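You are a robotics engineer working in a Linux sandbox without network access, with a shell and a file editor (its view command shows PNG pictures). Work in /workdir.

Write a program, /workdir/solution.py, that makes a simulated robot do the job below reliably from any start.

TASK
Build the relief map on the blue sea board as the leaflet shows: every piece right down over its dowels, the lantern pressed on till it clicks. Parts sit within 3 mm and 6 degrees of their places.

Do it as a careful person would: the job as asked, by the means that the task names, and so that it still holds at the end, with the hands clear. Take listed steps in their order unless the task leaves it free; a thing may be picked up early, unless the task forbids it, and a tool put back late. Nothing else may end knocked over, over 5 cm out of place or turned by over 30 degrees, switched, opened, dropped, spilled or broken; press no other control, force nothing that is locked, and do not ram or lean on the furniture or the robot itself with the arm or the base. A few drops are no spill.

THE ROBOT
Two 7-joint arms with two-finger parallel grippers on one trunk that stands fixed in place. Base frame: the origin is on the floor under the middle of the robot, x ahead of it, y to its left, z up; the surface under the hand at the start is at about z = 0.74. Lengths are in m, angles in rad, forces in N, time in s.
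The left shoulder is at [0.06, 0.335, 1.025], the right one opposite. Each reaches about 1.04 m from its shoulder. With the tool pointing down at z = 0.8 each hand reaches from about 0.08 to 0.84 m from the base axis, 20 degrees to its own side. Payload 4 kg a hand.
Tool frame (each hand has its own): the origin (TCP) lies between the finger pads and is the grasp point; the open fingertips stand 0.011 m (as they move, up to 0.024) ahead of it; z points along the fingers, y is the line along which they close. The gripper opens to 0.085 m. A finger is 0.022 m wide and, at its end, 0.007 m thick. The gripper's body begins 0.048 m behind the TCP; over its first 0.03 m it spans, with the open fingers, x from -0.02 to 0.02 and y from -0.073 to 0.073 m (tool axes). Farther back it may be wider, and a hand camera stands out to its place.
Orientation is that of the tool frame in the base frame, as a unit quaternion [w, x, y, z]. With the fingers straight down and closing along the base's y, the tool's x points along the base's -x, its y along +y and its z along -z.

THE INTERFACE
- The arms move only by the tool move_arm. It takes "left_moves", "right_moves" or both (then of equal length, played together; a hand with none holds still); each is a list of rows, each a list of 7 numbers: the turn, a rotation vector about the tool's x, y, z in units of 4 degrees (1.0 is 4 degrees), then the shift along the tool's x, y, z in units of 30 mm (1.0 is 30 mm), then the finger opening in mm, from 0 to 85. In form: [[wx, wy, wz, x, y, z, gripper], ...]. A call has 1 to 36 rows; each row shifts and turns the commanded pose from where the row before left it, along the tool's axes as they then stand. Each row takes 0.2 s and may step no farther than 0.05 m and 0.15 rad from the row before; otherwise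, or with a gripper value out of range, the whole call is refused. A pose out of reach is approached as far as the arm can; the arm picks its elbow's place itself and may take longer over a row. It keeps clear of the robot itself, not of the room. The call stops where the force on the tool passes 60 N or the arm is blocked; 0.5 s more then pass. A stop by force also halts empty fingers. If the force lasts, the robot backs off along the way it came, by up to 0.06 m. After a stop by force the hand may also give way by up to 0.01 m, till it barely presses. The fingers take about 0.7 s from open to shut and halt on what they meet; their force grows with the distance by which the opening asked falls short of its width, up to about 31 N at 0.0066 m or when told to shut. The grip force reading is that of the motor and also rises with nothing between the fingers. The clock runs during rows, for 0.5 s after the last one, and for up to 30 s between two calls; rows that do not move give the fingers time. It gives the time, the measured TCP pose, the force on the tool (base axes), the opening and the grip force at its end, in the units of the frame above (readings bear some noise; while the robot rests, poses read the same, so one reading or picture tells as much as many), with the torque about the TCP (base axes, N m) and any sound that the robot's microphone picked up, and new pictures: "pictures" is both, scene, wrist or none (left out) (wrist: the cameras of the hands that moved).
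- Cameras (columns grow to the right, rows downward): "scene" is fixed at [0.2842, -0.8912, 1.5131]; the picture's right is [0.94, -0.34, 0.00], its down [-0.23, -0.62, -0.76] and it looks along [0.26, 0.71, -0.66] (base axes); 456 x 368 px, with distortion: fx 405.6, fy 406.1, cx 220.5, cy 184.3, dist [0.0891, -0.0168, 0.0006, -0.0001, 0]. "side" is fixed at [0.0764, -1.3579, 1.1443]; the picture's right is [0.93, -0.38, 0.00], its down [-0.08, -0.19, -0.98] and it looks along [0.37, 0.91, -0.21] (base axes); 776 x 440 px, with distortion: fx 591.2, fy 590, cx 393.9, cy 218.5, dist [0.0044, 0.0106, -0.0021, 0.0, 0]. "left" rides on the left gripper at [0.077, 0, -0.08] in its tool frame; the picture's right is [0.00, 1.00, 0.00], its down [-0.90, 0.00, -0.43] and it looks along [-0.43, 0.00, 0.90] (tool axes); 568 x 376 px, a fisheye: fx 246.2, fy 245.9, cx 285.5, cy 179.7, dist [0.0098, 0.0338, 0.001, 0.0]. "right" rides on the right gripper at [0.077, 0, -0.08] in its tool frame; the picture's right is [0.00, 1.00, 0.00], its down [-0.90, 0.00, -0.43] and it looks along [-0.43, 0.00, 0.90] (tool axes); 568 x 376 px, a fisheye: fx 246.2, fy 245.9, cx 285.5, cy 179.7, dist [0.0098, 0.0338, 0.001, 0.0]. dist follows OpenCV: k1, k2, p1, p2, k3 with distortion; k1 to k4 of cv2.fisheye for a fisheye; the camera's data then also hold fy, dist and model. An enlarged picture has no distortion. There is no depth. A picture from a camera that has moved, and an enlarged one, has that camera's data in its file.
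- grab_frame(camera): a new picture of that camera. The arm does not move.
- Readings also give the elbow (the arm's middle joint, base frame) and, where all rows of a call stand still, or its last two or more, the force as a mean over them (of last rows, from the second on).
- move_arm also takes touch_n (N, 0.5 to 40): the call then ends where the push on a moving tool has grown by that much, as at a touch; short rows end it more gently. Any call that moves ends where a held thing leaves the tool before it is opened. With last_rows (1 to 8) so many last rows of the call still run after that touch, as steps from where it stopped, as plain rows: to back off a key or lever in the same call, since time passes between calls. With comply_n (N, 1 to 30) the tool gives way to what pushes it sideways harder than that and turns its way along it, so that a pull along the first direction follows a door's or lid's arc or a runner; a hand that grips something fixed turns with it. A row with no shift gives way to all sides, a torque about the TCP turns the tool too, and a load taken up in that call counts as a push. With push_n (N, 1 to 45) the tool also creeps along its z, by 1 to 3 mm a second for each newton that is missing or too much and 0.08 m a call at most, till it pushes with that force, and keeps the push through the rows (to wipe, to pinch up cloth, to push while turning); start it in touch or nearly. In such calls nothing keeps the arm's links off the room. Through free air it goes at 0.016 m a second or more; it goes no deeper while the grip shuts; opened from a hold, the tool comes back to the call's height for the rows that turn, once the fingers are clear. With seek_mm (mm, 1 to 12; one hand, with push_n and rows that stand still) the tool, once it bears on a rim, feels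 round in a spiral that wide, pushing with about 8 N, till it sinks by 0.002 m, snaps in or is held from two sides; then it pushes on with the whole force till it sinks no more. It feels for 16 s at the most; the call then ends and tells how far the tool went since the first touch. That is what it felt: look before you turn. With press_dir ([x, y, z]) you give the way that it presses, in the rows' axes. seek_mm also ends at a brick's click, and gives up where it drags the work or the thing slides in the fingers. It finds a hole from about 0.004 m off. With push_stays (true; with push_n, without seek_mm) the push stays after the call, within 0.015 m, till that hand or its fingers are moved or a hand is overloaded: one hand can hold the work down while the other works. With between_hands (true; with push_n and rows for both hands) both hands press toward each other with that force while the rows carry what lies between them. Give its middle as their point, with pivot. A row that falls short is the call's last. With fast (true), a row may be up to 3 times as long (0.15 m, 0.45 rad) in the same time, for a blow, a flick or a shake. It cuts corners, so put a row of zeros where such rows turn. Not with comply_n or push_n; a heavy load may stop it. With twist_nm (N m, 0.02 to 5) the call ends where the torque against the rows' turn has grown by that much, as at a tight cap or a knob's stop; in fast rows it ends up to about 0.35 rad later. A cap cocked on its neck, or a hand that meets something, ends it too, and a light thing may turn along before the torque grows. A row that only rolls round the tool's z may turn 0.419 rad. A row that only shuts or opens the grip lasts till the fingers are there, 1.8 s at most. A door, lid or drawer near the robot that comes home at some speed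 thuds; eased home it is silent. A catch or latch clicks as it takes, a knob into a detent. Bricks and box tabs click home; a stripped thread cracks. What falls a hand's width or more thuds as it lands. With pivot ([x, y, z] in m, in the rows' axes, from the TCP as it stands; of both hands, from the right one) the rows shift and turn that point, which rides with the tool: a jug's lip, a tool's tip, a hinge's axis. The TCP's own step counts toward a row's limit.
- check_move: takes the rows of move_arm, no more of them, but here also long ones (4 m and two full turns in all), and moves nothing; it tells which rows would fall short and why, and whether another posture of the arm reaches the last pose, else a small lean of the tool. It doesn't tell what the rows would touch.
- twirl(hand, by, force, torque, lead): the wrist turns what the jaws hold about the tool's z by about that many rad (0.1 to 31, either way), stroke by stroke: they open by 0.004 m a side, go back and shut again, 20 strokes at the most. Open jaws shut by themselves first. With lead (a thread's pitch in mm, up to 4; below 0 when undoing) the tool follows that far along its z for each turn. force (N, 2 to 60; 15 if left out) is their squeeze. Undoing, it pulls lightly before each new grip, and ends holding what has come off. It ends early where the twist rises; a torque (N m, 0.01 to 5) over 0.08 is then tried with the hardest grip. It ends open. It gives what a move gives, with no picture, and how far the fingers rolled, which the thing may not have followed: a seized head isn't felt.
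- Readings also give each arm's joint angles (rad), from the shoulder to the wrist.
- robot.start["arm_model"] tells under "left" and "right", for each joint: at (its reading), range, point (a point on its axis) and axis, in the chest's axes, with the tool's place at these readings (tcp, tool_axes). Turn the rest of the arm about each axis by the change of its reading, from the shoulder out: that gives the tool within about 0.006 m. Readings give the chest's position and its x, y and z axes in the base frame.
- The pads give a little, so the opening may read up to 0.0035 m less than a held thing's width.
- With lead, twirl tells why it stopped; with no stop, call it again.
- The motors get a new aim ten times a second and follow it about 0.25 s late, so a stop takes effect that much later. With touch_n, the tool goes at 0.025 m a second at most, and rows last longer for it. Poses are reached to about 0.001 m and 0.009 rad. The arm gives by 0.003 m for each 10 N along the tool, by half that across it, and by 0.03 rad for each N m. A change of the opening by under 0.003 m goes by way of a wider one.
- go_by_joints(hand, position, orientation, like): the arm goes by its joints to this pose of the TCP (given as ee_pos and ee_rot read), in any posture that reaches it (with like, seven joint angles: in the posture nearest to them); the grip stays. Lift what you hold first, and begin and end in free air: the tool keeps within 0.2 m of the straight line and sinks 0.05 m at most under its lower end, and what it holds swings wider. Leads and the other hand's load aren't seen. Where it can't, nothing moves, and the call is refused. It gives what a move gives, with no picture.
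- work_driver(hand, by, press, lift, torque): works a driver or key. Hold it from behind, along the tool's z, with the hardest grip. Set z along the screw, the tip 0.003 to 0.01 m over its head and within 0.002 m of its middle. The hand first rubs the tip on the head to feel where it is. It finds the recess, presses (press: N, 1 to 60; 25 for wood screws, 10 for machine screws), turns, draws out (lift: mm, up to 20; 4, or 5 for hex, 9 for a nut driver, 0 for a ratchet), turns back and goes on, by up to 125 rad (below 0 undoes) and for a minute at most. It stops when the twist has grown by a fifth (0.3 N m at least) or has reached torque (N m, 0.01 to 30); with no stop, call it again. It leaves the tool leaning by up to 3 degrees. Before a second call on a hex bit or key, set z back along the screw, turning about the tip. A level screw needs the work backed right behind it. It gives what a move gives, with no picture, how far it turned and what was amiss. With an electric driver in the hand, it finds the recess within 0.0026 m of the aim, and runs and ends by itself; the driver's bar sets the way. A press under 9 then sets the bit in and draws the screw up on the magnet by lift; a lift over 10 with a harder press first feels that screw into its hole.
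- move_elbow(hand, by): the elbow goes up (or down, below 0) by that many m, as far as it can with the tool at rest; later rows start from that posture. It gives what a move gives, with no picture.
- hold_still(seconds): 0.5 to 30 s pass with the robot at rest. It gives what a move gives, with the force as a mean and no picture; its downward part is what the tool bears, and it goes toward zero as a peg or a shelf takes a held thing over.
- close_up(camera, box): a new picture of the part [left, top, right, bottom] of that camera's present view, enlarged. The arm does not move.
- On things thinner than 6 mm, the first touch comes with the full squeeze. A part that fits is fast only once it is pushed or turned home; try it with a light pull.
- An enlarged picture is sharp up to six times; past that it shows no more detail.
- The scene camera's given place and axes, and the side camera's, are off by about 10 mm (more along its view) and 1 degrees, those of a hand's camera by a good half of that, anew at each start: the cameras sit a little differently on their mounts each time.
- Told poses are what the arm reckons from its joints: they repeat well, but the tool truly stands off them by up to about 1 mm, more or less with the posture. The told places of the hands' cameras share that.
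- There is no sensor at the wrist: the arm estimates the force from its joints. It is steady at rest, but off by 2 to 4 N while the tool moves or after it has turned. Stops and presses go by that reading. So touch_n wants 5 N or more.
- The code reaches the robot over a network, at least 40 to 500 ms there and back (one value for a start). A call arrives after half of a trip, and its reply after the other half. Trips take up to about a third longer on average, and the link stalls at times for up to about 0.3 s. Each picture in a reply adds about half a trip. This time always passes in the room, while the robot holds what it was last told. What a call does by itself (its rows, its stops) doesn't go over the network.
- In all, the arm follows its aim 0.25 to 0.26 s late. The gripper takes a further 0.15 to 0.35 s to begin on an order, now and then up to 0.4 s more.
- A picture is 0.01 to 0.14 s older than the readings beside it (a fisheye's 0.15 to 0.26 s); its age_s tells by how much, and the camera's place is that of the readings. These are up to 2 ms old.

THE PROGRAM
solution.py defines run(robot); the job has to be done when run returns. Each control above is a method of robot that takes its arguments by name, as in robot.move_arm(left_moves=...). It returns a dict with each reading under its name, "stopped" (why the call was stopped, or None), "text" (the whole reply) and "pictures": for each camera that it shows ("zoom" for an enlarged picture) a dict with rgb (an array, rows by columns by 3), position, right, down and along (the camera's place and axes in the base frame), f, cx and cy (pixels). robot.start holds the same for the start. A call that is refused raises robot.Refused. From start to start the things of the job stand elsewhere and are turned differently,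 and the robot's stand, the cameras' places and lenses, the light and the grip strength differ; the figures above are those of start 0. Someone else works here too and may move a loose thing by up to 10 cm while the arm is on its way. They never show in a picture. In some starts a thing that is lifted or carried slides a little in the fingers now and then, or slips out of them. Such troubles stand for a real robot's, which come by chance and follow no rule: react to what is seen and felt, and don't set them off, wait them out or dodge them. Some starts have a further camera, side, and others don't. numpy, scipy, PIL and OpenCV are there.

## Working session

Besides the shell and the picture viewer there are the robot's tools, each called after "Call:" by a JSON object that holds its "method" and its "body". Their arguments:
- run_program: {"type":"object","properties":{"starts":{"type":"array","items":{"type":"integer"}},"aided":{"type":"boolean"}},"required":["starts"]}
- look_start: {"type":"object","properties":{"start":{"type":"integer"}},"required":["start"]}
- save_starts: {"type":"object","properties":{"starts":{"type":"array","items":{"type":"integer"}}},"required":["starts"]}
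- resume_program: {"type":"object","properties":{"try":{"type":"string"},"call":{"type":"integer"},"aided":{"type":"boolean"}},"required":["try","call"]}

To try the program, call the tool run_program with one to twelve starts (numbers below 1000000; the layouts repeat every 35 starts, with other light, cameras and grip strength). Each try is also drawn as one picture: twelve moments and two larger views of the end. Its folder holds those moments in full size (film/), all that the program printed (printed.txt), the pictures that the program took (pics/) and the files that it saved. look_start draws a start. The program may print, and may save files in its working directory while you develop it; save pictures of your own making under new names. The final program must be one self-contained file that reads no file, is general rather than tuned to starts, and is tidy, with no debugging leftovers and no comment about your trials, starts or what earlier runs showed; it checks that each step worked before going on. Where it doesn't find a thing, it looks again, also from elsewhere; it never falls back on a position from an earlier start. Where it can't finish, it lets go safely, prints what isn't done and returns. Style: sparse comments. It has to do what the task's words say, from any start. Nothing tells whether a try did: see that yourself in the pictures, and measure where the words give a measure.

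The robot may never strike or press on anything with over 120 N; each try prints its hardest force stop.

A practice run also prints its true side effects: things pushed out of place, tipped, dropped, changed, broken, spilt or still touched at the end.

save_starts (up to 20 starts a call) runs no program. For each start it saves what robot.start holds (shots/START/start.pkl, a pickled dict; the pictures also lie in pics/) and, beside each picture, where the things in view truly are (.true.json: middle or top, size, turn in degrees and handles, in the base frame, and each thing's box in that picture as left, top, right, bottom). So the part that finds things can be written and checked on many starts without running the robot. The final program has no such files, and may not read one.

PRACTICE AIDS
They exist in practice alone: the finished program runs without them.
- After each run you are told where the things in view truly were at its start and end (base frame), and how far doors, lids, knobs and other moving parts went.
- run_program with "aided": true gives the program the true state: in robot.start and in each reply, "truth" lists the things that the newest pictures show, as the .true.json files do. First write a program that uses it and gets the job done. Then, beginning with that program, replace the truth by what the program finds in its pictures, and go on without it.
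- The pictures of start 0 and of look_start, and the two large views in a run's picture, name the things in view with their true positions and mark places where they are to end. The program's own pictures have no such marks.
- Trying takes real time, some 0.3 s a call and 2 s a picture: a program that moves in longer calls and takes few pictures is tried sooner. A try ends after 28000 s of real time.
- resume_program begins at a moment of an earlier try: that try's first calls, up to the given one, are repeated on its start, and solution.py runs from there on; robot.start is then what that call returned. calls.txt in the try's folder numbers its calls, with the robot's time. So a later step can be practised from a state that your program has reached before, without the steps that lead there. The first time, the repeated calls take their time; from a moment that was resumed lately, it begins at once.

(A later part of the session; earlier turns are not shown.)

```bash
cd /workdir/dev; cat src/f_plan.py src/f_right.py
```

```text
# ---------------------------------------------------------------- planning

LEANS = np.array([-30, -15, 0, 10, 20, 30, 40, 50, 60]) * DEG
TIP_HEIGHT = 2.5 * MM  # of the fingertips over what a part stands on
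HOVER = 55 * MM
CARRY = 60 * MM  # over the table, clear of any part that stands there
TAKING = [(18 * MM, 0), (12 * MM, 0.3), (7 * MM, 1.2)]  # openings beyond the part's width, and their costs
LEAVING = [(12 * MM, 0), (7 * MM, 0.3)]
HANDY = [(0.4, 0), (0.5, 0.36), (0.5, -0.32)]  # spots that are easy to reach
TABLE_NEAR, TABLE_FAR, TABLE_HALF_WIDTH = 0.27, 0.39, 0.61  # the last two count from the board's middle


@dataclass(eq=False)
class Part:
    kind: Kind
    pose: np.ndarray = None  # where it was last seen
    lost: bool = True
    placed: bool = False
    fallen: bool = False  # it may lie otherwise than upright on the table

    @property
    def middle(self):
        return apply(self.pose, self.kind.body.middle)


@dataclass
class Clutter:
    points: np.ndarray
    table: float

    def near(self, tool):
        return Clutter(self.points[norm(self.points - wrist_of(tool) / 2 - tool[:3, 3] / 2, axis=1) < 0.25], self.table)

    def room(self, tool, opening):
        """How near the hand comes to anything but the surface under its fingertips."""
        fingers = finger_boxes(opening)
        tips = lowest(fingers, tool).min()
        if tips < self.table + 0.5 * MM or lowest(HOUSING, tool).min() < self.table + 8 * MM:
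            return 0.0
        return min(gap(fingers, tool, self.points[self.points[:, 2] > tips - 1.5 * MM]), gap(HOUSING, tool, self.points) - 3 * MM)


class Bench:
    """Where the board and the parts were last seen."""

    def __init__(self, board):
        self.parts = [Part(kind) for kind, _ in LEAFLET_ORDER]
        self.leaflets = [board @ level((x, 0.14, -BOARD_THICKNESS)) for x in (-0.15, 0.15)]  # till it has been seen
        self.set_board(board)

    def set_board(self, board):
        self.board, self.table = board, board[2, 3] - BOARD_THICKNESS
        x, y = board[:2, 3]
        self.bounds = np.array([[TABLE_NEAR, y - TABLE_HALF_WIDTH], [x + TABLE_FAR, y + TABLE_HALF_WIDTH]])
        wall = grid([x + TABLE_FAR + 0.02], spread(-0.9, 0.9, 0.025), self.table + spread(0, 0.5, 0.025))
        beyond = grid(spread(0.2, 1.1, 0.025), y + np.array([-0.75, -0.7, 0.7, 0.75]), self.table + spread(0, 0.08, 0.02))
        self.room = np.r_[wall, beyond]

    def things(self, but=None, loose=True):
        fixed = [(BOARD, self.board)] + [(LEAFLET, pose) for pose in self.leaflets]
        return fixed + [(p.kind.body, p.pose) for p in self.parts if p is not but and not p.lost and (loose or p.placed)]

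    def points(self, but=None):
        return np.concatenate([self.room] + [apply(pose, body.skin) for body, pose in self.things(but)])

    def clutter(self, but=None):
        return Clutter(self.points(but), self.table)

    def move_board(self, pose):
        pose = level((*pose[:2, 3], self.board[2, 3]), yaw_of(pose))
        for part in self.parts:
            if part.placed:
                part.pose = pose @ inv(self.board) @ part.pose
        self.board = pose

    def spots(self, side):
        """Places from over which one half of the table can be seen."""
        return [np.array([x, self.board[1, 3] + side * y, self.table]) for x, y in ((0.76, 0.39), (0.46, 0.39), (0.44, 0.06))]

    def on_table(self, points, margin=0.0):
        return ((points[..., :2] > self.bounds[0] + margin) & (points[..., :2] < self.bounds[1] - margin)).all(-1)


@dataclass
class Grasp:
    turn: float
    lean: float
    tool: np.ndarray  # in the part's frame
    width: float


@functools.lru_cache(None)
def grasps(kind):
    """Every way to hold a part of this kind."""
    result = []
    for turn, lean in itertools.product(np.arange(24) * np.pi / 12 if kind.round else (kind.skew, kind.skew + np.pi), LEANS):
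        axes = hand_axes(turn, lean)
        rise = TIP_HEIGHT + kind.depth * MM * np.cos(lean) + 11 * MM * abs(np.sin(lean))
        pad = np.array([kind.grip[0] * MM, 0, max(kind.grip[1] * MM, rise)])
        skin = (kind.body.skin - pad) @ axes
        across = skin[(abs(skin[:, 0]) < 12 * MM) & (skin[:, 2] < kind.depth * MM), 1]
        width = 2 * kind.body.high[0] if kind.round else np.ptp(across)
        centre = 0 if kind.round else (across.max() + across.min()) / 2
        origin = pad + axes @ [0, centre, kind.depth * MM - fingertip(width)]
        result.append(Grasp(turn, lean, frame(origin, axes), width))
    return result


@dataclass
class Stance:
    """A grasp at one pose of the part, with the opening that there is room for."""
    arm: Arm
    grasp: Grasp
    pose: np.ndarray
    opening: float
    cost: float

    @property
    def tool(self):
        return self.pose @ self.grasp.tool


def stance(arm, grasp, pose, clutter, rise, margins):
    """Rates a grasp at a pose from which the hand must be able to go straight up by rise."""
    tool = pose @ grasp.tool
    slack = min(arm.slack(tool), arm.slack(shifted(tool, rise * UP)))
    if slack < 0:
        return None
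    near, best = clutter.near(tool), None
    for extra, penalty in margins:
        opening = min(grasp.width + extra, WIDE_OPEN)
        room = near.room(tool, opening)
        cost = penalty + 3 * max(0, 1 - room / (10 * MM)) ** 2 + 1.5 * max(0, 1 - slack / 0.04) ** 2
        if room > 1.5 * MM and (best is None or cost < best.cost):
            best = Stance(arm, grasp, pose, opening, cost)
        if room > 8 * MM:
            break
    return best


def stances(arms, kind, pose, clutter, rise=0.03, margins=TAKING, only=lambda arm, grasp: True):
    found = [stance(arm, grasp, pose, clutter, rise, margins) for arm in arms for grasp in grasps(kind) if only(arm, grasp)]
    return [s for s in found if s]


def sweeps_clear(skins, points):
    """Whether a part that slides through these places keeps its distance from the points."""
    distances = cKDTree(points[points[:, 2] < skins[..., 2].max() + 5 * MM, :2]).query(skins[..., :2])[0]
    return distances.min() >= min(8 * MM, 0.9 * distances[0].min())


def pickings(arms, part, clutter):
    """The stances for taking a part. A narrow one may be taken askew: the closing fingers turn it square."""
    kind = part.kind
    picks = stances(arms, kind, part.pose, clutter)
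    for turn in np.array([-45, -32, -20, 20, 32, 45]) * DEG if kind in (BOAT, BRIDGE) else ():
        poses = [part.pose @ level((0, 0, 0), share * turn) for share in np.linspace(0, 1, 6)]
        if sweeps_clear(np.array([apply(pose, kind.body.skin) for pose in poses]), clutter.points):
            wider = 22 * MM * (abs(np.tan(turn)) + 1 / np.cos(turn) - 1)
            picks += stances(arms, kind, poses[-1], clutter, margins=[(a + wider, b + 2 + 3 * abs(turn)) for a, b in TAKING])
    return picks


def pairings(kind, picks, puts):
    """(cost, pick, put) for the stances that have the arm and the hold in common, best first."""
    found = []
    for pick, put in itertools.product(picks, puts):
        a, b = pick.grasp, put.grasp
        if pick.arm is put.arm and a.lean == b.lean and (kind.round or abs(wrap((a.turn - b.turn) * kind.symmetry)) < 0.01):
            winding = abs(pick.arm.wind(pick.tool)[0] - pick.arm.wind(put.tool)[0]) if kind.round else 0
            style = (a.lean / (24 * DEG)) ** 2 if kind.round else ((a.lean - 17 * DEG) / (30 * DEG)) ** 2
            style += 0.1 * winding
            found.append((pick.cost + put.cost + style, pick, put))
    return sorted(found, key=lambda plan: plan[0])


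def free_spots(bench, clutter, outline, yaws, own=None):
    """Level poses on the table with room for the outline: for each turn, the nearest to a few handy spots."""
    cell, points = 5 * MM, clutter.points
    free = np.ones(np.ceil(np.diff(bench.bounds, axis=0)[0] / cell).astype(int) + 1, np.uint8)
    free[tuple(((points[bench.on_table(points), :2] - bench.bounds[0]) / cell).round().astype(int).T)] = 0
    free[[0, -1]] = free[:, [0, -1]] = 0
    distance = cv2.distanceTransform(free, cv2.DIST_L2, 5) * cell
    spots = grid(*(spread(a + 0.05, b - 0.05, 0.015) for a, b in bench.bounds.T), [bench.table])
    for yaw in yaws:
        turned = apply(level((0, 0, 0), yaw), outline[::1 + len(outline) // 100])
        cells = ((spots[:, None, :2] + turned[:, :2] - bench.bounds[0]) / cell).round().astype(int)
        room = distance[tuple(np.clip(cells, 0, np.array(free.shape) - 1).T)].min(0)
        for spot in HANDY + ([] if own is None else [own[:2]]):
            price = norm(spots[:, :2] - spot, axis=1) + 4 * np.maximum(0.055 - room, 0) + 9 * (room < 0.018)
            if price.min() < 1:
                yield level(spots[price.argmin()], yaw)


def plans(bench, arms, part, goal, rise=0.03):
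    """(cost, pick, put) for bringing the part to the goal, or else to a spot from which it can be brought there."""
    kind, clutter = part.kind, bench.clutter(part)
    puts = stances(arms, kind, goal, clutter, rise, LEAVING) if goal is not None else []
    picks = pickings(arms, part, clutter)
    found = pairings(kind, picks, puts)
    if picks and not (found and found[0][0] < 4.5):
        holds = {(s.arm, s.grasp.lean) for s in picks + puts}
        yaws = np.arange(1 if kind.round else 12 // kind.symmetry) * np.pi / 6
        for pose in free_spots(bench, clutter, kind.body.skin, yaws, None if goal is None else part.middle):
            there = stances(arms, kind, pose, clutter, only=lambda arm, grasp: (arm, grasp.lean) in holds)
            first, second = pairings(kind, picks, there), pairings(kind, there, puts) if goal is not None else [(0,)]
            if first and second:
                cost, pick, put = first[0]
                found.append((cost + second[0][0] + 3 + norm(pose[:3, 3] - part.pose[:3, 3]), pick, put))
    return sorted(found, key=lambda plan: plan[0])


def drags(bench, arms, part):
    """(arm, tool pose, shift) for sliding a layer under the shut fingertips to where it can be taken."""
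    kind, clutter = part.kind, bench.clutter(part)
    skin, found = apply(part.pose, kind.body.skin), []
    paths = [spread(0, length, 0.01)[:, None] * way for way in circle(np.arange(16) * np.pi / 8) for length in (0.03, 0.06, 0.1)]
    for path in paths:
        if bench.on_table(skin + path[-1], 0.03).all() and sweeps_clear(skin + path[:, None], clutter.points):
            there = shifted(part.pose, path[-1])
            cost = min([s.cost for s in stances(arms, kind, there, clutter)], default=20) + 8 * norm(path[-1])
            found.append((cost + 12 * min(norm(there[:2, 3] - arm.shoulder[:2]) for arm in arms), path))
    for _, path in sorted(found, key=lambda entry: entry[0]):
        options = []
        for arm, yaw, lean in itertools.product(arms, np.arange(32) * np.pi / 16, LEANS[1:]):
            tool = frame(apply(part.pose, kind.body.high * UP), hand_axes(yaw, lean))
            tool = tool @ frame((11 * MM * np.sign(lean), 0, -fingertip(0)))
            slack = min(arm.slack(shifted(tool, shift)) for shift in (0 * UP, 0.03 * UP, path[-1]))
            if slack > 0:
                options.append((abs(lean) + 1.5 * max(0, 1 - slack / 0.04) ** 2, arm, tool))
        for _, arm, tool in sorted(options, key=lambda entry: entry[0]):
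            if all(clutter.room(shifted(tool, shift), 0) > 6 * MM for shift in path):
                yield arm, tool, path[-1]
                break


def drawn_in(arm, pose, span=0.712):
    """The pose, moved toward the shoulder as far as it takes to come within reach."""
    out = wrist_of(pose) - arm.shoulder
    excess = norm(out[:2]) - np.sqrt(max(span ** 2 - out[2] ** 2, 0.1))
    return shifted(pose, -max(excess, 0) * unit(out * [1, 1, 0]))


def climb(arm, pose, rise):
    """Stations from the pose upward: straight up as far as the arm reaches, then drawn in."""
    out = wrist_of(pose) - arm.shoulder
    upright = np.clip(np.sqrt(max(0.722 ** 2 - norm(out[:2]) ** 2, 0)) - out[2], 0, rise)
    bend = [shifted(pose, upright * UP)] if 0.01 < upright < rise else []
    return [pose, *bend, drawn_in(arm, shifted(pose, rise * UP), 0.722)]


def route(arm, start, goal, bench, opening, load=None, held=None):
    """The stations of a low, clear way from start to goal, for the hand and its load."""
    hand, points = np.r_[finger_boxes(opening), HOUSING], bench.points(load)
    bounds = np.array([[load.kind.body.low, load.kind.body.high]]) if load else None

    def bottom(pose):
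        return min(lowest(hand, pose).min(), apply(pose @ held, load.kind.body.skin)[:, 2].min() if load else np.inf)

    def room(pose, above=0.0):
        near = points[(norm(points - pose[:3, 3] + 0.12 * pose[:3, 2], axis=1) < 0.3) & (points[:, 2] > above)]
        return min(gap(hand, pose, near), gap(bounds, pose @ held, near) if load else np.inf)

    def passes(stations, fits):
        return all(arm.slack(p) > -0.008 and fits(p) for a, b in zip(stations, stations[1:]) for p in arm.between(a, b, 0.018))

    def climbs(pose, margin):
        floor = bottom(pose) + 3 * MM
        need = min(margin, 0.8 * room(pose, floor))
        ways = (climb(arm, pose, rise) if rise else [pose] for rise in np.arange(max(bench.table + CARRY - floor, 0), 0.3, 0.012))
        ways = itertools.takewhile(lambda way: passes(way, lambda p: room(p, floor) >= need), ways)
        return [way for way in ways if room(way[-1]) >= margin]

    def effort(up, down, back):
        return max(up[-1][2, 3], down[-1][2, 3]) + up[-1][2, 3] + down[-1][2, 3] + back

    def fits(pose):
        inland = min(norm(end[-1][:3, 3] - pose[:3, 3]) for end in (up, down))
        return room(pose) >= margin + min(0.9 * margin, 0.2 * inland) and bottom(pose) > bench.table + 0.025

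    for margin in (8 * MM, 3 * MM):
        options = itertools.product(climbs(start, margin), climbs(goal, margin), (0, 0.08, 0.16))
        for up, down, back in sorted(options, key=lambda option: effort(*option)):
            across = arm.between(up[-1], down[-1])
            detour = [shifted(across[len(across) // 2], (-back, 0, 0))] * (back > 0)
            if passes([up[-1], *detour, down[-1]], fits):
                return up[1:] + detour + down[::-1]
    return None


def lead_in(arm, tool):
    """Where the hand hovers before it comes down to the tool pose, and a station on the way there."""
    back = unit(UP - tool[2, 1] * tool[:3, 1])
    return drawn_in(arm, shifted(tool, HOVER * back)), shifted(tool, 0.03 * back)


def workable(bench, part, pick, put, rise):
    """Whether there is a clear way down to the pick, and from there to over the put."""
    arm, clutter, (hover, near) = pick.arm, bench.clutter(part), lead_in(pick.arm, pick.tool)
    way = [hover] + arm.between(hover, near, 0.01) + arm.between(near, pick.tool, 0.01)
    return (all(clutter.room(pose, pick.opening) > MM for pose in way)
            and route(arm, pick.tool, shifted(put.tool, rise * UP), bench, pick.grasp.width, part, inv(pick.grasp.tool)) is not None)
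# ---------------------------------------------------------------- righting a fallen part

PAD = 11 * MM  # half a pad's width
SINKS = np.arange(-6, 13, 3) * MM
TIPPINGS = np.array([hand_axes(0, lean, roll) for lean, roll in grid(np.arange(-70, 76, 5), np.arange(-60, 61, 10)) * DEG
                     if np.cos(lean) * np.cos(roll) > 0.25])


def pinches(part):
    """(cost, grasp) for the ways in which the pads get a hold on a part, however it lies."""
    kind, main = part.kind, part.kind.body.bulk[0]
    points = apply(part.pose, np.concatenate([solid.skin(3) for solid in kind.body.bulk]))
    core, axis = apply(part.pose, (main.low + main.high) / 2), part.pose[:3, :3] @ kind.axis
    reach = min(0.36 * kind.body.size @ abs(kind.axis), 0.06)
    for turn, lean, roll in grid(np.arange(24) * 15 * DEG, LEANS, np.arange(-2, 3) * 15 * DEG):
        axes = hand_axes(np.arctan2(axis[1], axis[0]) + turn, lean, roll)
        endwise = abs(axes[:, 1] @ axis)
        for station in [0] if endwise > 0.96 else spread(-reach, reach, max(reach / 4, 5 * MM)) if endwise < 0.3 else []:
            tips = core + station * axis + SINKS[:, None] * UP + 5 * MM * axes[:, 2]
            near = points[abs((points - tips[3]) @ axes[:, 0]) < PAD + 9 * MM]
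            x, y, z = np.moveaxis((near - tips[:, None]) @ axes, 2, 0)
            between = (abs(x) < PAD) & (z < 8 * MM)
            inset = np.minimum(np.minimum(PAD - abs(x), -z), z + 30 * MM)
            ends = [np.where(between, side * y, -1).max(1, initial=-1) for side in (-1, 1)]
            touches = [between & (side * y > end[:, None] - 0.7 * MM) & (inset > 0) for side, end in zip((-1, 1), ends)]
            hold = np.min([(inset * touch).max(1, initial=0) for touch in touches], 0)
            for k in np.flatnonzero((hold > MM) & (ends[0] + ends[1] < 76 * MM)):
                width = ends[0][k] + ends[1][k]
                spans = [[np.percentile(c[k, touch[k]], [0, 100]) for touch in touches] for c in (x, z)]
                skew = np.hypot(*(max(a[0] - b[1], b[0] - a[1], 0) for a, b in spans)) / max(width, MM)
                if skew < 0.5 and width > 8 * MM:
                    origin = tips[k] + axes @ [0, (ends[1][k] - ends[0][k]) / 2, -fingertip(width)]
                    cost = 4 * max(1 - hold[k] / (7 * MM), 0) ** 2 + (skew / 0.25) ** 2 + (station / 0.045) ** 2
                    cost += roll ** 2 + 0.3 * lean ** 2 + 8 * min(endwise, 0.3) ** 2
                    yield cost, Grasp(turn, lean, inv(part.pose) @ frame(origin, axes), width)


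def landings(kind, grasp):
    """(cost, pose) at which a held part can be let go over the origin: to come upright if it can, or else to lie flat."""
    held, body = inv(grasp.tool), kind.body
    up = held[:3, 2]
    tippings = np.r_[TIPPINGS, [hand_axes(0, np.arctan2(up[0], -up[2]), np.arctan2(up[1], norm(up[::2])))]]
    ups = tippings[:, 2]
    heights = apply(held, body.skin[::1 + len(body.skin) // 200]) @ ups.T
    hand = np.r_[finger_boxes(grasp.width + 14 * MM), HOUSING]
    under = (hand[None] * (ups * [1, 0, 1] - abs(ups) * [0, 1, 0])[:, None, None]).min(2).sum(2)
    bottom = np.minimum(heights.min(0), (under - np.repeat([2.5 * MM, 10 * MM], [4, len(HOUSING)])).min(1))
    tilt = np.arccos(np.clip(ups @ held[:3, 2], -1, 1))
    fall, middle = heights.min(0) - bottom, ups @ apply(held, body.middle) - heights.min(0)
    costs = np.where(tilt < kind.steady, 2 * (tilt / kind.steady) ** 2, 12 + (middle - middle.min()) / (2 * MM))
    costs += fall / ((3 if kind.round else 7) * MM) + 1.5 * (1 + ups[:, 2]) ** 2 + 99 * (ups[:, 2] > -0.25)
    for k in dict.fromkeys([costs.argmin(), (costs + 9 * ups[:, 2]).argmin(), (costs + 30 * ups[:, 2]).argmin()]):
        pose = frame((0, 0, -bottom[k]), tippings[k]) @ held
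        yield costs[k], shifted(pose, -apply(pose, body.middle) * [1, 1, 0])


def toppled(kind, pose):
    """Where a part that is let go at this pose comes to rest upright, if it does."""
    if tilt_of(pose) >= kind.steady:
        return pose
    skin = apply(pose, kind.body.skin)
    foot = skin[skin[:, 2].argmin()]
    rest = frame(foot) @ twist(np.r_[0, 0, 0, unit(np.cross(pose[:3, 2], UP)) * tilt_of(pose)]) @ frame(-foot) @ pose
    return level((*rest[:2, 3], 0), yaw_of(rest))


def way_out(kind, put):
    """The pose to which the open hand draws back, out from under a part that tips over."""
    return shifted(put.tool @ frame(-(0.04 + 0.7 * kind.body.size[0] * np.sin(tilt_of(put.pose)) * kind.flat) * UP), 5 * MM * UP)


def set_downs(bench, arm, part, grasp):
    """(cost, stance) for setting a held part down on the table, best first."""
    kind, clutter, found = part.kind, bench.clutter(part), []
    for cost, pose in landings(kind, grasp):
        upright = tilt_of(pose) < kind.steady
        outline = np.concatenate([apply(p, kind.body.skin) for p in (pose, toppled(kind, pose))])
        if not upright:
            outline = np.r_[outline[::4], spread(0, 0.12, 0.01)[:, None] * (pose[:3, :3] @ kind.axis)]
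        for spot in free_spots(bench, clutter, outline, np.arange(16) * np.pi / 8, part.middle):
            put = stance(arm, grasp, spot @ pose, clutter, 0.03, [(14 * MM, 0)])
            if put and arm.slack(way_out(kind, put)) > 0 and clutter.room(way_out(kind, put), put.opening) > 5 * MM:
                homeward = unit((arm.shoulder - spot[:3, 3])[:2]) @ (put.pose[:3, :3] @ kind.axis)[:2]
                awkward = 0 if upright else 4 * abs(homeward - 0.75) + 3 * (norm(spot[:3, 3] - part.middle) < 0.04)
                far = min(norm(spot[:2, 3] - handy) for handy in HANDY)
                found.append((cost + put.cost + awkward + 10 * far + 2 * norm(spot[:3, 3] - part.middle), put))
        if found:
            break
    return sorted(found, key=lambda entry: entry[0])


def rescues(bench, arms, part):
    """(cost, pick, put) for taking a part however it lies and setting it down better, best first."""
    kind, clutter, things = part.kind, bench.clutter(part), bench.things(part)
    own, found, tried = Clutter(apply(part.pose, kind.body.skin), -1), [], []
    ranked = [(cost + next(landings(kind, grasp))[0], cost, grasp) for cost, grasp in pinches(part)]
    for estimate, cost, grasp in sorted(ranked, key=lambda entry: entry[0]):
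        if found and (estimate + 1 > min(plan[0] for plan in found) or len(found) > 5) or len(tried) > 60:
            break
        for arm in arms:
            pick = stance(arm, grasp, part.pose, clutter, 0.03, TAKING)
            if not pick or tried.count((arm, grasp.turn, grasp.lean)) > 1 or own.room(pick.tool, pick.opening) < 1.5 * MM:
                continue
            tips = grid(spread(-PAD, PAD, PAD), np.array([-1, 1]) * (pick.opening / 2 + 4 * MM), [fingertip(grasp.width)])
            if any(body.contains(apply(inv(pose), apply(pick.tool, tips) - 1.5 * MM * UP)).any() for body, pose in things):
                continue
            tried.append((arm, grasp.turn, grasp.lean))
            found += [(cost + pick.cost + price, pick, put) for price, put in set_downs(bench, arm, part, grasp)[:1]
                      if workable(bench, part, pick, put, 0.02)]
    return sorted(found, key=lambda plan: plan[0])


def runs(bench, part):
    """(cost, path) for the level ways along which a part can slide to more room, guided by what it brushes."""
    body, things, points = part.kind.body, bench.things(part), bench.points(part)
    core = apply(part.pose, body.skin - 2 * MM * np.sign(body.skin - body.middle))
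    points = points[points[:, 2] > core[:, 2].min() + 3 * MM]
    walls = cKDTree(points[:, :2])

    def jams(shift):
        return (body.contains(apply(inv(shifted(part.pose, shift + 3 * MM * UP)), points)).any()
                or any(other.contains(apply(inv(pose), core + shift + MM * UP)).any() for other, pose in things))

    for way in circle(yaw_of(bench.board) + np.arange(8) * np.pi / 4):
        asides = np.array([0, 3, -3, 6, -6, 9, -9])[:, None] * MM * np.cross(UP, way)
        path = np.array(list(itertools.takewhile(
            lambda shift: bench.on_table(core + shift, 0.03).all() and not all(map(jams, shift + asides)),
            spread(0.01, 0.28, 0.01)[:, None] * way)))
        if len(path) > 2:
            room = walls.query((part.middle + path)[:, :2])[0] - min(body.size[:2]) / 2
            costs = (norm(path, axis=1) + 30 * np.maximum(14 * MM - room, 0))[2:]
            yield costs.min(), np.r_[[0 * UP], path[:3 + costs.argmin()]]


def shoves(bench, arms, part):
    """(cost, arm, tool pose, shift) for pushing a part out of a tight place with the shut fingers."""
    skin, clutter = apply(part.pose, part.kind.body.skin), bench.clutter(part)
    for price, path in runs(bench, part):
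        way, options = unit(path[-1]), []
        for quarter, lean, aside, behind in grid(range(4), LEANS[2:7:2], np.arange(-4, 5) * 2.5 * MM, np.array([11, 16, 25]) * MM):
            tool = frame(part.middle + aside * np.cross(UP, way), hand_axes(np.arctan2(way[1], way[0]) + quarter * np.pi / 2, lean))
            shift = (((skin - part.middle) @ way).min() - behind) * way - fingertip(0) * tool[:3, 2]
            tool = shifted(tool, shift)
            tool = shifted(tool, (skin[:, 2].min() + 4 * MM - lowest(finger_boxes(0), tool).min()) * UP)
            arm = max(arms, key=lambda arm: min(arm.slack(shifted(tool, shift)) for shift in (0.03 * UP, path[-1])))
            if min(arm.slack(shifted(tool, shift)) for shift in (0.03 * UP, path[-1])) > 0 and Clutter(skin, -1).room(tool, 0) > 2 * MM:
                room = min(clutter.room(shifted(tool, shift), 0) for shift in np.r_[path, [0.015 * UP, 0.03 * UP]])
                if room > MM:
                    options.append((0.1 * max(1 - room / (6 * MM), 0) + 0.02 * lean + 3 * abs(aside) + abs(behind - 0.018), arm, tool))
        if options:
            cost, arm, tool = min(options, key=lambda option: option[0])
            yield 10 * (price + cost), arm, tool, path[-1]
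```

```bash
cd /workdir/dev; cat src/g_find.py src/g_hunt.py; cat x_log.py x1.py x3.py
```

```text
# ---------------------------------------------------------------- finding things

ON_TABLE = [5 * MM, 5 * MM, 0.3 * MM, 1e-3, 1e-3, 0.1]
ASKEW = [3 * MM, 3 * MM, 0.5 * MM, 0.01, 0.01, 0.05]


def plan_view(view, bounds, height, cell, blockers=()):
    """The picture laid onto a level plane: the cells' places, their colours, and which of them can be seen."""
    coarse = grid(*(np.arange(low, high, 6 * cell) for low, high in bounds.T), [height])
    sight = unit(coarse - view.eye)
    seen = view.inside(view.project(coarse)) & (sight[:, 2] < -0.5) & (sight @ view.pose[:3, 2] > 0.5)
    covered = seen.copy()
    covered[seen] = view.covered(coarse[seen], blockers)
    shape = len(np.unique(coarse[:, 0])), -1
    seen = seen.reshape(shape) & (cv2.dilate(covered.reshape(shape).astype(np.uint8), np.ones((3, 3))) == 0)
    spans = [np.flatnonzero(seen.any(axis)) if seen.any() else [0] for axis in (1, 0)]
    ticks = [low + (np.arange(6 * span[0], 6 * span[-1] + 6) - 2.5) * cell for low, span in zip(bounds[0], spans)]
    places = grid(*ticks, [height]).reshape(len(ticks[0]), -1, 3)
    seen = seen[spans[0][0]:spans[0][-1] + 1, spans[1][0]:spans[1][-1] + 1].repeat(6, 0).repeat(6, 1)
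    pixels = view.project(places)
    return places, view.sample(pixels), seen & view.inside(pixels)


def tint_of(colours):
    red, green, blue = np.moveaxis(np.log(colours + 4), -1, 0)
    return np.stack([red - green, blue - green, green], -1)


def name_tints(tint):
    distances = [(((tint - np.float32(known)) / np.float32([0.12, 0.14, 0.4])) ** 2).sum(-1) for known in TINTS.values()]
    return np.array(list(TINTS))[np.argmin(distances, 0)]


def against_surroundings(values, plain, size):
    """The values less the median of the plain ones within a square of this size round each."""
    step = max(size // 17, 1)
    coarse = np.clip(128 + 250 * np.where(plain, values, 0), 0, 255).astype(np.uint8)[::step, ::step]
    return values - (cv2.resize(cv2.medianBlur(np.ascontiguousarray(coarse), 17), values.shape[::-1]) - 128.0) / 250


def blobs(mask, close=1):
    mask = cv2.morphologyEx(mask.astype(np.uint8), cv2.MORPH_OPEN, np.ones((2, 2), np.uint8))
    mask = cv2.morphologyEx(mask, cv2.MORPH_CLOSE, cv2.getStructuringElement(cv2.MORPH_ELLIPSE, (close, close)))
    count, labels, stats, _ = cv2.connectedComponentsWithStats(mask)
    return [np.nonzero(labels == k) for k in np.argsort(-stats[1:, 4])[:40] + 1 if stats[k, 4] >= 8]


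def extent(points):
    """Middle, length, width and heading of the least rectangle round the points."""
    middle, size, angle = cv2.minAreaRect((points[:, :2] / MM).astype(np.float32))
    return np.r_[np.array(middle) * MM, points[0, 2]], max(size) * MM, min(size) * MM, (angle + 90 * (size[1] > size[0])) * DEG


def sight_board(view, height, blockers=lambda pose: ()):
    """The board's match at the largest patch of blue, if there is a good one."""
    places, colours, seen = plan_view(view, np.array([[0.2, -0.7], [1.05, 0.7]]), height, 3 * MM)
    blue = np.log((colours[..., 2] + 4) / (colours[..., 0] + 4))
    found = blobs(seen & (blue > min(np.percentile(blue[seen], 30), 0) + 0.65), 3) if seen.any() else []
    if not found or len(found[0][0]) < 500:
        return None
    middle, _, _, heading = extent(places[found[0]])
    poses = [level(middle, heading + turn) for turn in (0, np.pi)]
    best = max((fit([view], BOARD, pose, [0.02] * 3 + [0.03, 0.03, 0.1], np.array([16, 8, 5, 3, 2, 1]) * MM, blockers(pose))
                for pose in poses), key=lambda match: match.share)
    return best if best.share > 0.7 and best.count > 150 else None


def calibrate(sightings):
    """The board's pose and each camera's true seat, from (arm, told camera pose, board in the camera frame)."""
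    arms = list(dict.fromkeys(arm for arm, _, _ in sightings))
    first = sightings[0][1] @ sightings[0][2]

    def unpack(x):
        return level(first[:3, 3] + x[:3], yaw_of(first) + x[3]), dict(zip(arms, map(twist, x[4:].reshape(-1, 6))))

    def misses(x):
        board, mounts = unpack(x)
        views = [untwist(inv(board) @ told @ mounts[arm] @ seen) for arm, told, seen in sightings]
        return np.r_[(np.array(views) / np.repeat([0.4 * MM, 0.002], 3)).ravel(), x[4:] / np.tile(np.repeat([0.006, 0.012], 3), len(arms))]

    result = least_squares(misses, np.zeros(4 + 6 * len(arms)), loss="soft_l1", f_scale=2, x_scale=1e-3)
    return (*unpack(result.x), np.sqrt(np.mean(result.fun ** 2)))


def scan(view, body, poses, radius):
    """Each pose shifted level to where its edges suit the picture best, as (score, pose), best first."""
    shifts = grid(*[spread(-radius, radius, max(1.5 * MM, radius / 12))] * 2, [0])
    found = []
    for pose in poses:
        points, normals = view.trace(body, pose)
        if len(points) > 15:
            points, normals = (a[::1 + len(points) // 100] for a in (points, normals))
            moves = view.project(points.mean(0) + shifts) - view.project(points.mean(0))
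            at = np.clip((view.project(points)[:, None] + moves).round().astype(int), 0, view.size - 1)
            direction = np.round(np.arctan2(normals[:, 1], normals[:, 0]) * 8 / np.pi).astype(int) % 8
            scores = view.relief[direction[:, None], at[..., 1], at[..., 0]].mean(0)
            found.append((scores.max(), shifted(pose, shifts[scores.argmax()])))
    return sorted(found, key=lambda entry: -entry[0])


def sight_leaflet(view, board):
    """The best match for the leaflet on its stand behind the board."""
    spots = grid(np.arange(-5, 6) * 0.03, (0.125, 0.165, 0.205), np.arange(-3, 4) * 3 * DEG)
    poses = [board @ level((x, y, -BOARD_THICKNESS), turn) for x, y, turn in spots]
    matches = [fit([view], LEAFLET, pose, [0.01, 0.01, 1e-3, 1e-3, 1e-3, 0.05], np.array([6, 4, 2]) * MM)
               for _, pose in scan(view, LEAFLET, poses, 0.022)[:12]]
    return max(matches, key=lambda match: match.share, default=Match(board, 0.0, 0))


def patches(view, bench):
    """(tint, middle, length, heading) of everything in view that stands out from the table."""
    fixed = bench.things(loose=False)
    places, colours, seen = plan_view(view, bench.bounds, bench.table + 10 * MM, 1.5 * MM, fixed)
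    seen &= bench.on_table(places)
    if seen.sum() < 500:
        return []
    tint = tint_of(colours)
    sharpness = cv2.morphologyEx(tint[..., 2].copy(), cv2.MORPH_GRADIENT, np.ones((3, 3)))
    tint -= np.median(tint[seen], 0)
    tint[..., 2] = against_surroundings(tint[..., 2], seen & (np.hypot(tint[..., 0], tint[..., 1]) < 0.12), 68)
    names, found = name_tints(tint), []
    for name in list(TINTS)[1:-1]:
        for blob in blobs(seen & (names == name), 5):
            middle, length, width, heading = extent(places[blob])
            if length > 5 * MM and (sharpness[blob].max() > 0.22 if name == "shade" else len(blob[0]) > 40):
                found.append((name, middle, length, heading))
    return found


def identify(view, bench, kind, patch):
    """The best match of a kind of part, upright on the table, at a patch."""
    _, middle, length, heading = patch
    body, sight, plain = kind.body, (middle - view.eye) / (view.eye[2] - middle[2]), "shade" in kind.tints
    smear = body.size[2] * norm(sight[:2])
    if length > 1.25 * body.size[0] + smear + 0.012 or not plain and length < 0.4 * body.size[0]:
        return None
    whole = not plain and length > 0.8 * body.size[0] > 2 * smear
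    if kind.round:
        turns = [0]
    elif whole:
        turns = [heading + flip + off * DEG for flip in (0, np.pi)[:3 - kind.symmetry] for off in (-6, -3, 0, 3, 6)]
    else:
        turns = spread(0, 2 * np.pi / kind.symmetry, min(0.008 / body.size[0], 0.2))[:-1]
    above = middle + sight * (middle[2] - bench.table - body.middle[2])
    poses = [level((*above[:2], bench.table), turn) @ frame(-body.middle * [1, 1, 0]) for turn in turns]
    ranked = scan(view, body, poses, 0.006 + 0.5 * smear + (0 if whole else 0.5 * max(body.size[0] - length, 0)))
    flipped = [entry for entry in ranked if entry[1][:3, 0] @ ranked[0][1][:3, 0] < 0]
    matches = [fit([view], body, pose, ON_TABLE, np.array([3, 1.5, 1]) * MM, bench.things(loose=False))
               for score, pose in ranked[:1] + flipped[:1] if score > 0.25]
    return max(matches, key=lambda match: match.share, default=None)


def refresh(view, bench):
    """Brings the loose parts up to date with a view. Gives those seen, and the patches that nothing explains."""
    seen, doubted = [], []
    loose = [part for part in bench.parts if not part.placed]
    for part in loose:
        if not part.lost and view.inside(view.project(part.middle), -40):
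            others = bench.things(part)
            play = ASKEW if part.fallen else ON_TABLE
            match = fit([view], part.kind.body, part.pose, play, np.array([2.5, 1.2, 0.8]) * MM, others, frame(part.middle))
            in_full = view.inside(view.project(apply(part.pose, part.kind.body.skin))).mean() > 0.6
            if match.shows(part.kind) or part.fallen and match.share > 0.68 and match.count >= 20:
                seen.append(part)
                part.pose = match.pose if in_full else part.pose
            elif in_full and match.count > 30 and match.share < (0.65 if part.kind.flat and not part.fallen else 0.45):
                doubted.append(part)

    def unexplained(patch):
        beside = patch[1] + grid(*[(-7 * MM, 0, 7 * MM)] * 2, [-9 * MM])
        there = [(p.kind.body, p.pose) for p in loose if not p.lost and p not in doubted]
        return not hidden(beside, view.eye, there).any()

    left = sorted(patches(view, bench), key=lambda patch: (patch[0] == "shade", -patch[2]))
    for patch in filter(unexplained, left):
        away = {p: 0.13 if p.lost else norm(p.middle - patch[1]) for p in loose
                if p not in seen and not p.fallen and patch[0] in p.kind.tints}
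        tried = {}
        for part in sorted(away, key=lambda p: away[p] - 0.1 * (p in doubted)):
            if away[part] < 0.16 and part.kind not in tried:
                tried[part.kind] = part, identify(view, bench, part.kind, patch)
        good = [(part, match) for part, match in tried.values() if match and match.shows(part.kind)]
        if good:
            part, match = max(good, key=lambda entry: entry[1].share)
            if all(norm(match.pose[:2, 3] - other.pose[:2, 3]) > 0.015 for other in seen):
                part.pose, part.lost = match.pose, False
                seen.append(part)
                doubted = [p for p in doubted if p is not part]
    for part in doubted:
        part.lost = True
    return seen, list(filter(unexplained, left))


def sight_load(view, kind, guess):
    """Where a held part is: near the guess if that suits the picture, or else as it has slid between the pads."""
    firm = fit([view], kind.body, guess, [0.7 * MM, 0.7 * MM, 0.1 * MM, 7e-4, 7e-4, 0.01], np.array([1.5, 1, 0.6]) * MM)
    if firm.share > 0.93:
        return firm
    matches = []
    for x, z in grid(*[(-5 * MM, 0, 5 * MM)] * 2):
        start = shifted(guess, view.tool[:3, :3] @ [x, 0, z])
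        rough = fit([view], kind.body, start, [4 * MM, MM, 4 * MM, 0.003, 0.1, 0.01], np.array([5, 3, 1.5]) * MM, pivot=view.tool)
        matches.append(fit([view], kind.body, rough.pose, [MM, MM, MM, 0.01, 0.03, 0.02], np.array([1, 0.6]) * MM, pivot=view.tool))
    slid = max(matches, key=lambda match: match.share * min(match.count / max(firm.count, 1), 1))
    return slid if slid.share > firm.share + (0.2 if kind.round else 0.1) else firm


def sight_pinched(view, kind, guess):
    """Where a part is that may have turned any way as the pads closed on it."""
    play, reaches = [3 * MM, 1.5 * MM, 3 * MM, 0.12, 0.12, 0.12], np.array([5, 3, 1.5, 0.8]) * MM
    pads = view.tool @ frame(15 * MM * UP)
    starts = [pads @ twist(np.r_[0, 0, 0, turn]) @ inv(pads) @ guess for turn in np.r_[np.zeros((1, 3)), np.eye(3), -np.eye(3)] * 0.25]
    matches = [fit([view], kind.body, start, play, reaches, pivot=pads) for start in starts]
    best = max(matches, key=lambda match: match.share + 0.08 * (match is matches[0]))
    return best if best.share > 0.7 and best.count >= 20 else Match(guess, 0.0, 0)


def viewpoints(bench, arms, point, distance, slant=0.0, wind=None, lean=None, unlike=()):
    """(arm, tool pose) for looking at a point, best first: slant off the plumb line, and unlike the views so far."""
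    found = []
    for arm, yaw, tip, gaze in itertools.product(arms, np.arange(16) * np.pi / 8, LEANS[1:-1], np.array([0, 10, 20]) * DEG):
        axes = hand_axes(yaw, tip)
        tool = frame(point - axes @ (arm.camera[:3, 3] + distance * np.array([-np.sin(gaze), 0, np.cos(gaze)])), axes)
        if arm.slack(tool) > 0.012:
            turn = arm.wind(tool)[0] - (arm.wind(arm.pose)[0] if wind is None else wind)
            cost = 2 * abs(abs(tip - gaze) - slant) if lean is None else 2 * abs(tip - lean)
            cost += 2.5 * abs(gaze - 10 * DEG) + (0.12 if wind is None else 1) * abs(turn) + norm(tool[:3, 3] - arm.pose[:3, 3])
            sight = unit(apply(tool, arm.camera[:3, 3]) - point)
            cost += sum(5 * max(0, 0.7 - norm(sight - unit(view.eye - point))) for view in unlike)
            found.append((cost, arm, tool))
    points, hand = bench.points(), np.r_[finger_boxes(WIDE_OPEN), HOUSING]
    for _, arm, tool in sorted(found, key=lambda entry: entry[0]):
        blocked = hidden(point[None], (tool @ arm.camera)[:3, 3], [(LEAFLET, pose) for pose in bench.leaflets])[0]
        if not blocked and gap(hand, tool, points) > 0.025:
            yield arm, tool
# ---------------------------------------------------------------- finding a fallen part

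ANYHOW = [4 * MM, 4 * MM, 4 * MM, 0.15, 0.15, 0.15]
WOOD = ("sand", "brown", "walnut")


def stains(view, bench, part):
    """The pixels that have the part's colour though nothing known there has it, and those that the part may cover."""
    def cover(pose, points, margin):
        return view.cover(apply(pose, points), margin * MM)

    kind, tints, scale = part.kind, set(part.kind.tints), view.lens["f"] / (view.eye[2] - bench.table)
    table = view.cover(grid(*(spread(a, b, 0.03) for a, b in bench.bounds.T), [bench.table]))
    sea, board = cover(bench.board, SEA.rim[0], -1.5), cover(bench.board, SEA.skin(), 1.5)
    hand = np.any([cover(view.tool, grid(*box.T), 1) for box in view.boxes], 0)
    taken = ~table & ~board | hand | np.any([cover(pose, LEAFLET.skin, 5) for pose in bench.leaflets], 0)
    tint = tint_of(cv2.GaussianBlur(view.image, (0, 0), 1))
    tint -= np.median((tint - sea[..., None] * TINTS["blue"])[(sea | ~board) & ~taken], 0)
    names = name_tints(tint)
    own, plain = np.isin(names, kind.tints), ~board & np.isin(names, ["table", "shade"])
    bare = (names == "blue") | plain & ("white" not in tints)
    if kind.warmth:
        warmth = cv2.GaussianBlur(tint[..., 0] - tint[..., 1], (0, 0), 0.8 * MM * scale)
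        likeness = against_surroundings(warmth, plain & ~taken, int(0.12 * scale)) / kind.warmth
        own = np.isin(names, ["table", "shade", "white"]) & (sea | ~board & (abs(likeness - 1.5) < 1))
        bare &= (names == "blue") | (abs(likeness) < 0.25)
    if tints & set(WOOD):
        taken |= board & ~sea | cover(bench.board, SEA.prints[0][0], 1)
        taken |= np.any([cover(bench.board, dowel.skin(), 1.5) for dowel in BOARD.solids[1:]], 0)
    for other in bench.parts:
        if other is not part and not other.lost:
            there = cover(other.pose, other.kind.body.skin, 2)
            if set(other.kind.tints) & (tints | {"white"} if kind.warmth else tints):
                taken |= there
            elif other.kind.flat:
                bare |= there & np.isin(names, other.kind.tints)
    grit = np.ones((1 + int((4 if kind.warmth else 2) * MM * scale),) * 2)
    return cv2.morphologyEx((own & ~taken).astype(np.uint8), cv2.MORPH_OPEN, grit), ~bare | hand


def suspects(view, bench, part):
    """Places where the part may lie, likeliest first."""
    kind, found = part.kind, []
    for rows, columns in blobs(stains(view, bench, part)[0], 9):
        lens = view.lens
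        sight = view.pose[:3, :3] @ [(columns.mean() - lens["cx"]) / lens["f"], (rows.mean() - lens["cy"]) / lens["f"], 1]
        point = view.eye + sight * (bench.table + 0.025 - view.eye[2]) / sight[2]
        area = len(rows) * view.pixel_size(point) ** 2 / np.prod(np.sort(kind.body.size)[1:])
        if 0.08 < area < 2.5:
            found.append((abs(np.log(area / 0.7)), point))
    last = part.middle if part.pose is not None else view.eye
    return [point for _, point in sorted(found, key=lambda entry: entry[0] + 10 * norm((entry[1] - last)[:2]))]


def tumble(views, bench, part, point, chains=32):
    """Poses near the point in which the part fills its stains in all the views, best first."""
    body, clues, rng = part.kind.body, [], np.random.default_rng(0)
    skin = (body.skin - body.middle)[rng.permutation(len(body.skin))[:120]]
    ways = circle(np.arange(12) * np.pi / 6)[:, :2].T
    for view in views:
        own, possible = stains(view, bench, part)
        size, middle = view.pixel_size(point), view.project(point)
        found = [np.c_[columns, rows] for rows, columns in blobs(own, 1 + 2 * int(2 * MM / size))]
        found = [b for b in found if norm(b.mean(0) - middle) * size < body.radius + 0.01]
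        found = [b for b in found if len(b) > 0.2 * len(found[0])]
        if found:
            outside = np.minimum(cv2.distanceTransform((~possible).astype(np.uint8), cv2.DIST_L2, 3) * size, 8 * MM)
            clues.append((view, size, outside, np.percentile(np.concatenate(found) @ ways, 99.5, axis=0)))
    if len(clues) < 2:
        return []

    def misfit(middles, turns):
        points = middles[:, None] + skin @ turns.as_matrix().transpose(0, 2, 1)
        local = apply(inv(bench.board), points)
        ground = np.where((abs(local[..., :2]) < SEA.high[:2]).all(-1), 0, -BOARD_THICKNESS)
        cost = 3 * np.maximum(ground - local[..., 2], 0).mean(1)
        for view, size, outside, reach in clues:
            pixels = view.project(points)
            cost += 3 * view.sample(pixels, outside).mean(1) + size * np.maximum(reach - (pixels @ ways).max(1), 0).mean(1)
        return cost

    middles, turns, brood = np.tile(point, (chains, 1)), Rotation.random(chains, rng), 24
    strides = np.r_[[0.015] * 3, [min(0.04 / np.delete(body.size, axis).max(), 1.5) for axis in range(3)]]
    for scale in np.geomspace(1, 0.04, 36):
        steps = rng.normal(size=(chains, brood, 6)) * scale * rng.random((chains, brood, 1)) * (np.arange(brood) > 0)[:, None]
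        steps = steps.reshape(-1, 6) * strides
        middles = middles.repeat(brood, 0) + steps[:, :3]
        turns = turns[np.arange(chains).repeat(brood)] * Rotation.from_rotvec(steps[:, 3:])
        costs = misfit(middles, turns).reshape(chains, brood)
        best = costs.argmin(1) + brood * np.arange(chains)
        middles, turns = middles[best], turns[best]
    return [frame(middles[k], turns[int(k)].as_matrix()) @ frame(-body.middle) for k in np.argsort(costs.min(1))]


def at_rest(view, bench, kind, point):
    """Poses near the point, flat on the table or on the board, whose edges suit the view; best first."""
    body, found = kind.body, []
    inward = (SEA.high - abs(apply(inv(bench.board), point)))[:2].min()
    floors = [bench.table] * int(inward < 0.02) + [bench.board[2, 3]] * int(inward > -0.02)
    for floor, quarter in itertools.product(floors, range(3 if kind.round else 4)):
        rest = twist([0, 0, 0, quarter * np.pi / 2, 0, 0]) @ frame(-body.middle)
        height = floor - apply(rest, body.skin)[:, 2].min()
        middle = point + (point - view.eye) * (height - point[2]) / (point[2] - view.eye[2])
        turns = [0] if kind.round and quarter != 1 else spread(0, 2 * np.pi, min(0.005 / body.radius, 0.2))[:-1]
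        found += scan(view, body, [level(middle, turn) @ rest for turn in turns], 0.012 + 0.4 * body.radius)[:3]
    return [pose for _, pose in sorted(found, key=lambda entry: -entry[0])]


def sight_fallen(views, bench, part, point, hunches=()):
    """The best match of the part near the point, however it lies."""
    kind, others = part.kind, bench.things(part)
    body = kind.body if kind.round else Body(kind.body.bulk)
    core = body.skin - 2 * MM * np.sign(body.skin - body.middle)

    def alone(view, pose, play):
        return fit([view], body, pose, play, np.array([1.5, 0.8, 0.5]) * MM, others, frame(apply(pose, body.middle)))

    def settle(pose):
        pose = fit(views, body, pose, ANYHOW, np.array([5, 3, 1.5, 1]) * MM, others, frame(apply(pose, body.middle))).pose
        matches = [alone(view, pose, [MM] * 3 + [0.005] * 3) for view in views]
        count = sum(match.count for match in matches)
        return Match(pose, sum(match.share * match.count for match in matches) / max(count, 1), count)

    def flipped(pose, axis):
        return pose @ frame(body.middle * UP) @ twist(np.r_[0, 0, 0, np.pi * axis]) @ frame(-body.middle * UP)

    def merit(match):
        points = apply(match.pose, core)
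        buried = [solid.contains(apply(inv(pose), points)) for solid, pose in [(SEA, bench.board)] + others[1:]]
        return match.share * match.count / (match.count + 30) - np.any(buried + [points[:, 2] < bench.table - MM], 0).mean()

    poses = tumble(views, bench, part, point)[:14]
    poses += [frame(apply(pose, body.middle) - body.middle) for pose in poses[:3] if kind.round]
    poses += at_rest(views[0], bench, kind, point)[:6] + list(hunches)
    best = max(map(settle, poses), key=merit, default=Match(np.eye(4), 0.0, 0))
    for _ in range(2):
        best = max([best, settle(best.pose)] + [settle(flipped(best.pose, axis)) for axis in np.eye(3)], key=merit)
    if kind.flat:  # its two faces differ by little
        faces = [best, settle(flipped(best.pose, np.eye(3)[0]))]
        best = min(faces, key=lambda face: sum(alone(view, face.pose, [2 * MM] * 3 + [0.05] * 3).miss for view in views))
    return best


def grounded(bench, part, pose):
    """A sighted pose, put right by how things rest: nearly level is level, and what touches nothing else is on the table."""
    body, face = part.kind.body, np.sign(pose[2, 2])
    skin, middle = apply(pose, body.skin), frame(apply(pose, body.middle))
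    free = cKDTree(bench.points(part)).query(skin)[0].min() > 7 * MM and skin[:, 2].min() < bench.table + 8 * MM
    tilt = np.arccos(min(abs(pose[2, 2]), 1))
    if tilt < (9 if free else 6 if part.kind.round else 2.5) * DEG:
        pose = middle @ twist(np.r_[0, 0, 0, unit(np.cross(face * pose[:3, 2], UP)) * tilt]) @ inv(middle) @ pose
    height = apply(pose, body.skin)[:, 2].min() - bench.table
    return shifted(pose, -height * UP) if free or height < 3 * MM else pose
import pickle, time
np.set_printoptions(precision=2, suppress=True, linewidth=200)
LOG = dict(views=[], calls=[])
T0 = time.time()
_look, _play = Arm.look, Arm.play
def look(self, points=None):
    if time.time() - T0 > 2500: raise TimeoutError
    v = _look(self, points)
    pic = dict(v.lens); pic['rgb'] = cv2.imencode('.png', pic['rgb'])[1]
    j = LOG.get('job'); b = j and j.bench
    state = b and dict(board=b.board, leaflets=b.leaflets, parts=[(p.kind.name, p.pose, p.lost, p.placed) for p in b.parts])
    LOG['views'].append(dict(pic=pic, arm=self.name, width=self.width, tool=self.pose, mount=self.mount, camera=self.camera, state=state, held=self.held if self.load else None, load=self.load and self.load.kind.name, n=LOG.get('n'), tag=LOG.get('tag'), ncall=len(LOG['calls']), t=self.reply['t']))
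    return v
def play(self, poses, **o):
    r = _play(self, poses, **o)
    LOG['calls'].append(dict(arm=self.name, n=len(poses), goal=poses[-1], pose=self.pose, o=o, r=r, text=self.reply['text'], tag=LOG.get('tag'), opening=self.opening, real=time.time() - T0, t=self.reply['t']))
    return r
Arm.look, Arm.play = look, play
def note(*a):
    line = ' '.join(map(str, ('[%d]' % LOG.get('n', 0),) + a))
    open('notes.txt', 'a').write(line + '\n')
    if a[0] in ('SETBACK', 'END') and a[1] != 'DROP' or a[0] == 'trouble' and 'slipped' not in line:
        LOG['said'] = LOG.get('said', 0) + 1
        if LOG['said'] < 5: print(line[:70])
def show(P):
    x = untwist(P); return '(%.1f %.1f %.1f | %.1f %.1f %.1f)' % (*x[:3] / MM, *x[3:] / DEG)
def count_calls(robot):
    for name in ('move_arm', 'close_up', 'grab_frame', 'go_by_joints', 'hold_still'):
        def wrapped(*a, _f=getattr(robot, name), **k):
            LOG['n'] = LOG.get('n', 0) + 1
            return _f(*a, **k)
        try: setattr(robot, name, wrapped)
        except Exception: pass
def dump():
    j = LOG.pop('job', None)
    if j and j.bench: LOG['end'] = dict(board=j.bench.board, leaflets=j.bench.leaflets, mounts={a.name: a.mount for a in j.arms}, parts=[(p.kind.name, p.pose, p.lost, p.placed) for p in j.bench.parts])
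    pickle.dump(LOG, open('log.pkl', 'wb'))
    print('real %.0f s, cpu %.0f s, %d calls, %d views' % (time.time() - T0, time.process_time(), len(LOG['calls']), len(LOG['views'])))
_run, _Job = run, Job.__init__
def _init(self, robot):
    _Job(self, robot); LOG['job'] = self
Job.__init__ = _init
_print = print
def print(*a):
    if not str(a[0]).startswith('Trying'): _print(*a)
def run(robot):
    count_calls(robot)
    try: _run(robot)
    except TimeoutError: _print('cut by the practice time cap')
    finally: dump()
CH = dict(rng=None, n=0)
_go = Arm.go
def go(self, *stations, **o):
    if CH['rng'] is None: CH['rng'] = np.random.default_rng(int(abs(self.robot.start['left_ee_pos'][0]) * 1e4) + SEED)
    rng = CH['rng']
    if self.load and not o and len(stations) > 1 and not self.load.fallen and CH['n'] < MAXDROPS and id(self.load) not in CH and rng.random() < PDROP.get(self.load.kind.name, PDROP['']):
        poses = []
        for s in stations: poses += self.between(poses[-1] if poses else self.pose, s, .03) + [s]
        n = int(rng.uniform(.35, .92) * len(poses)); poses = poses[:n + 2]; CH['n'] += 1; CH[id(self.load)] = 1
        steps = [untwist(inv(a) @ b) for a, b in zip([self.pose] + poses, poses)]
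        rows = [[float(v) for v in (*s[3:] / (4 * DEG), *s[:3] / (30 * MM), 0 if j < n else min(85, self.width / MM + 12))] for j, s in enumerate(steps)]
        for f in range(0, len(rows), 36): self.reply = self.robot.move_arm(**{self.name + '_moves': rows[f:f + 36]})
        note('chaos'); _go(self, shifted(self.pose, .02 * UP)); self.grip(0)
        return 'dropped'
    return _go(self, *stations, **o)
Arm.go = go
SEED, MAXDROPS, PDROP = 1, 5, {'': .15, 'tree': .2, 'lantern': .6, 'boat': .3, 'bridge': .3, 'tower': .4, 'lighthouse': .4}
```

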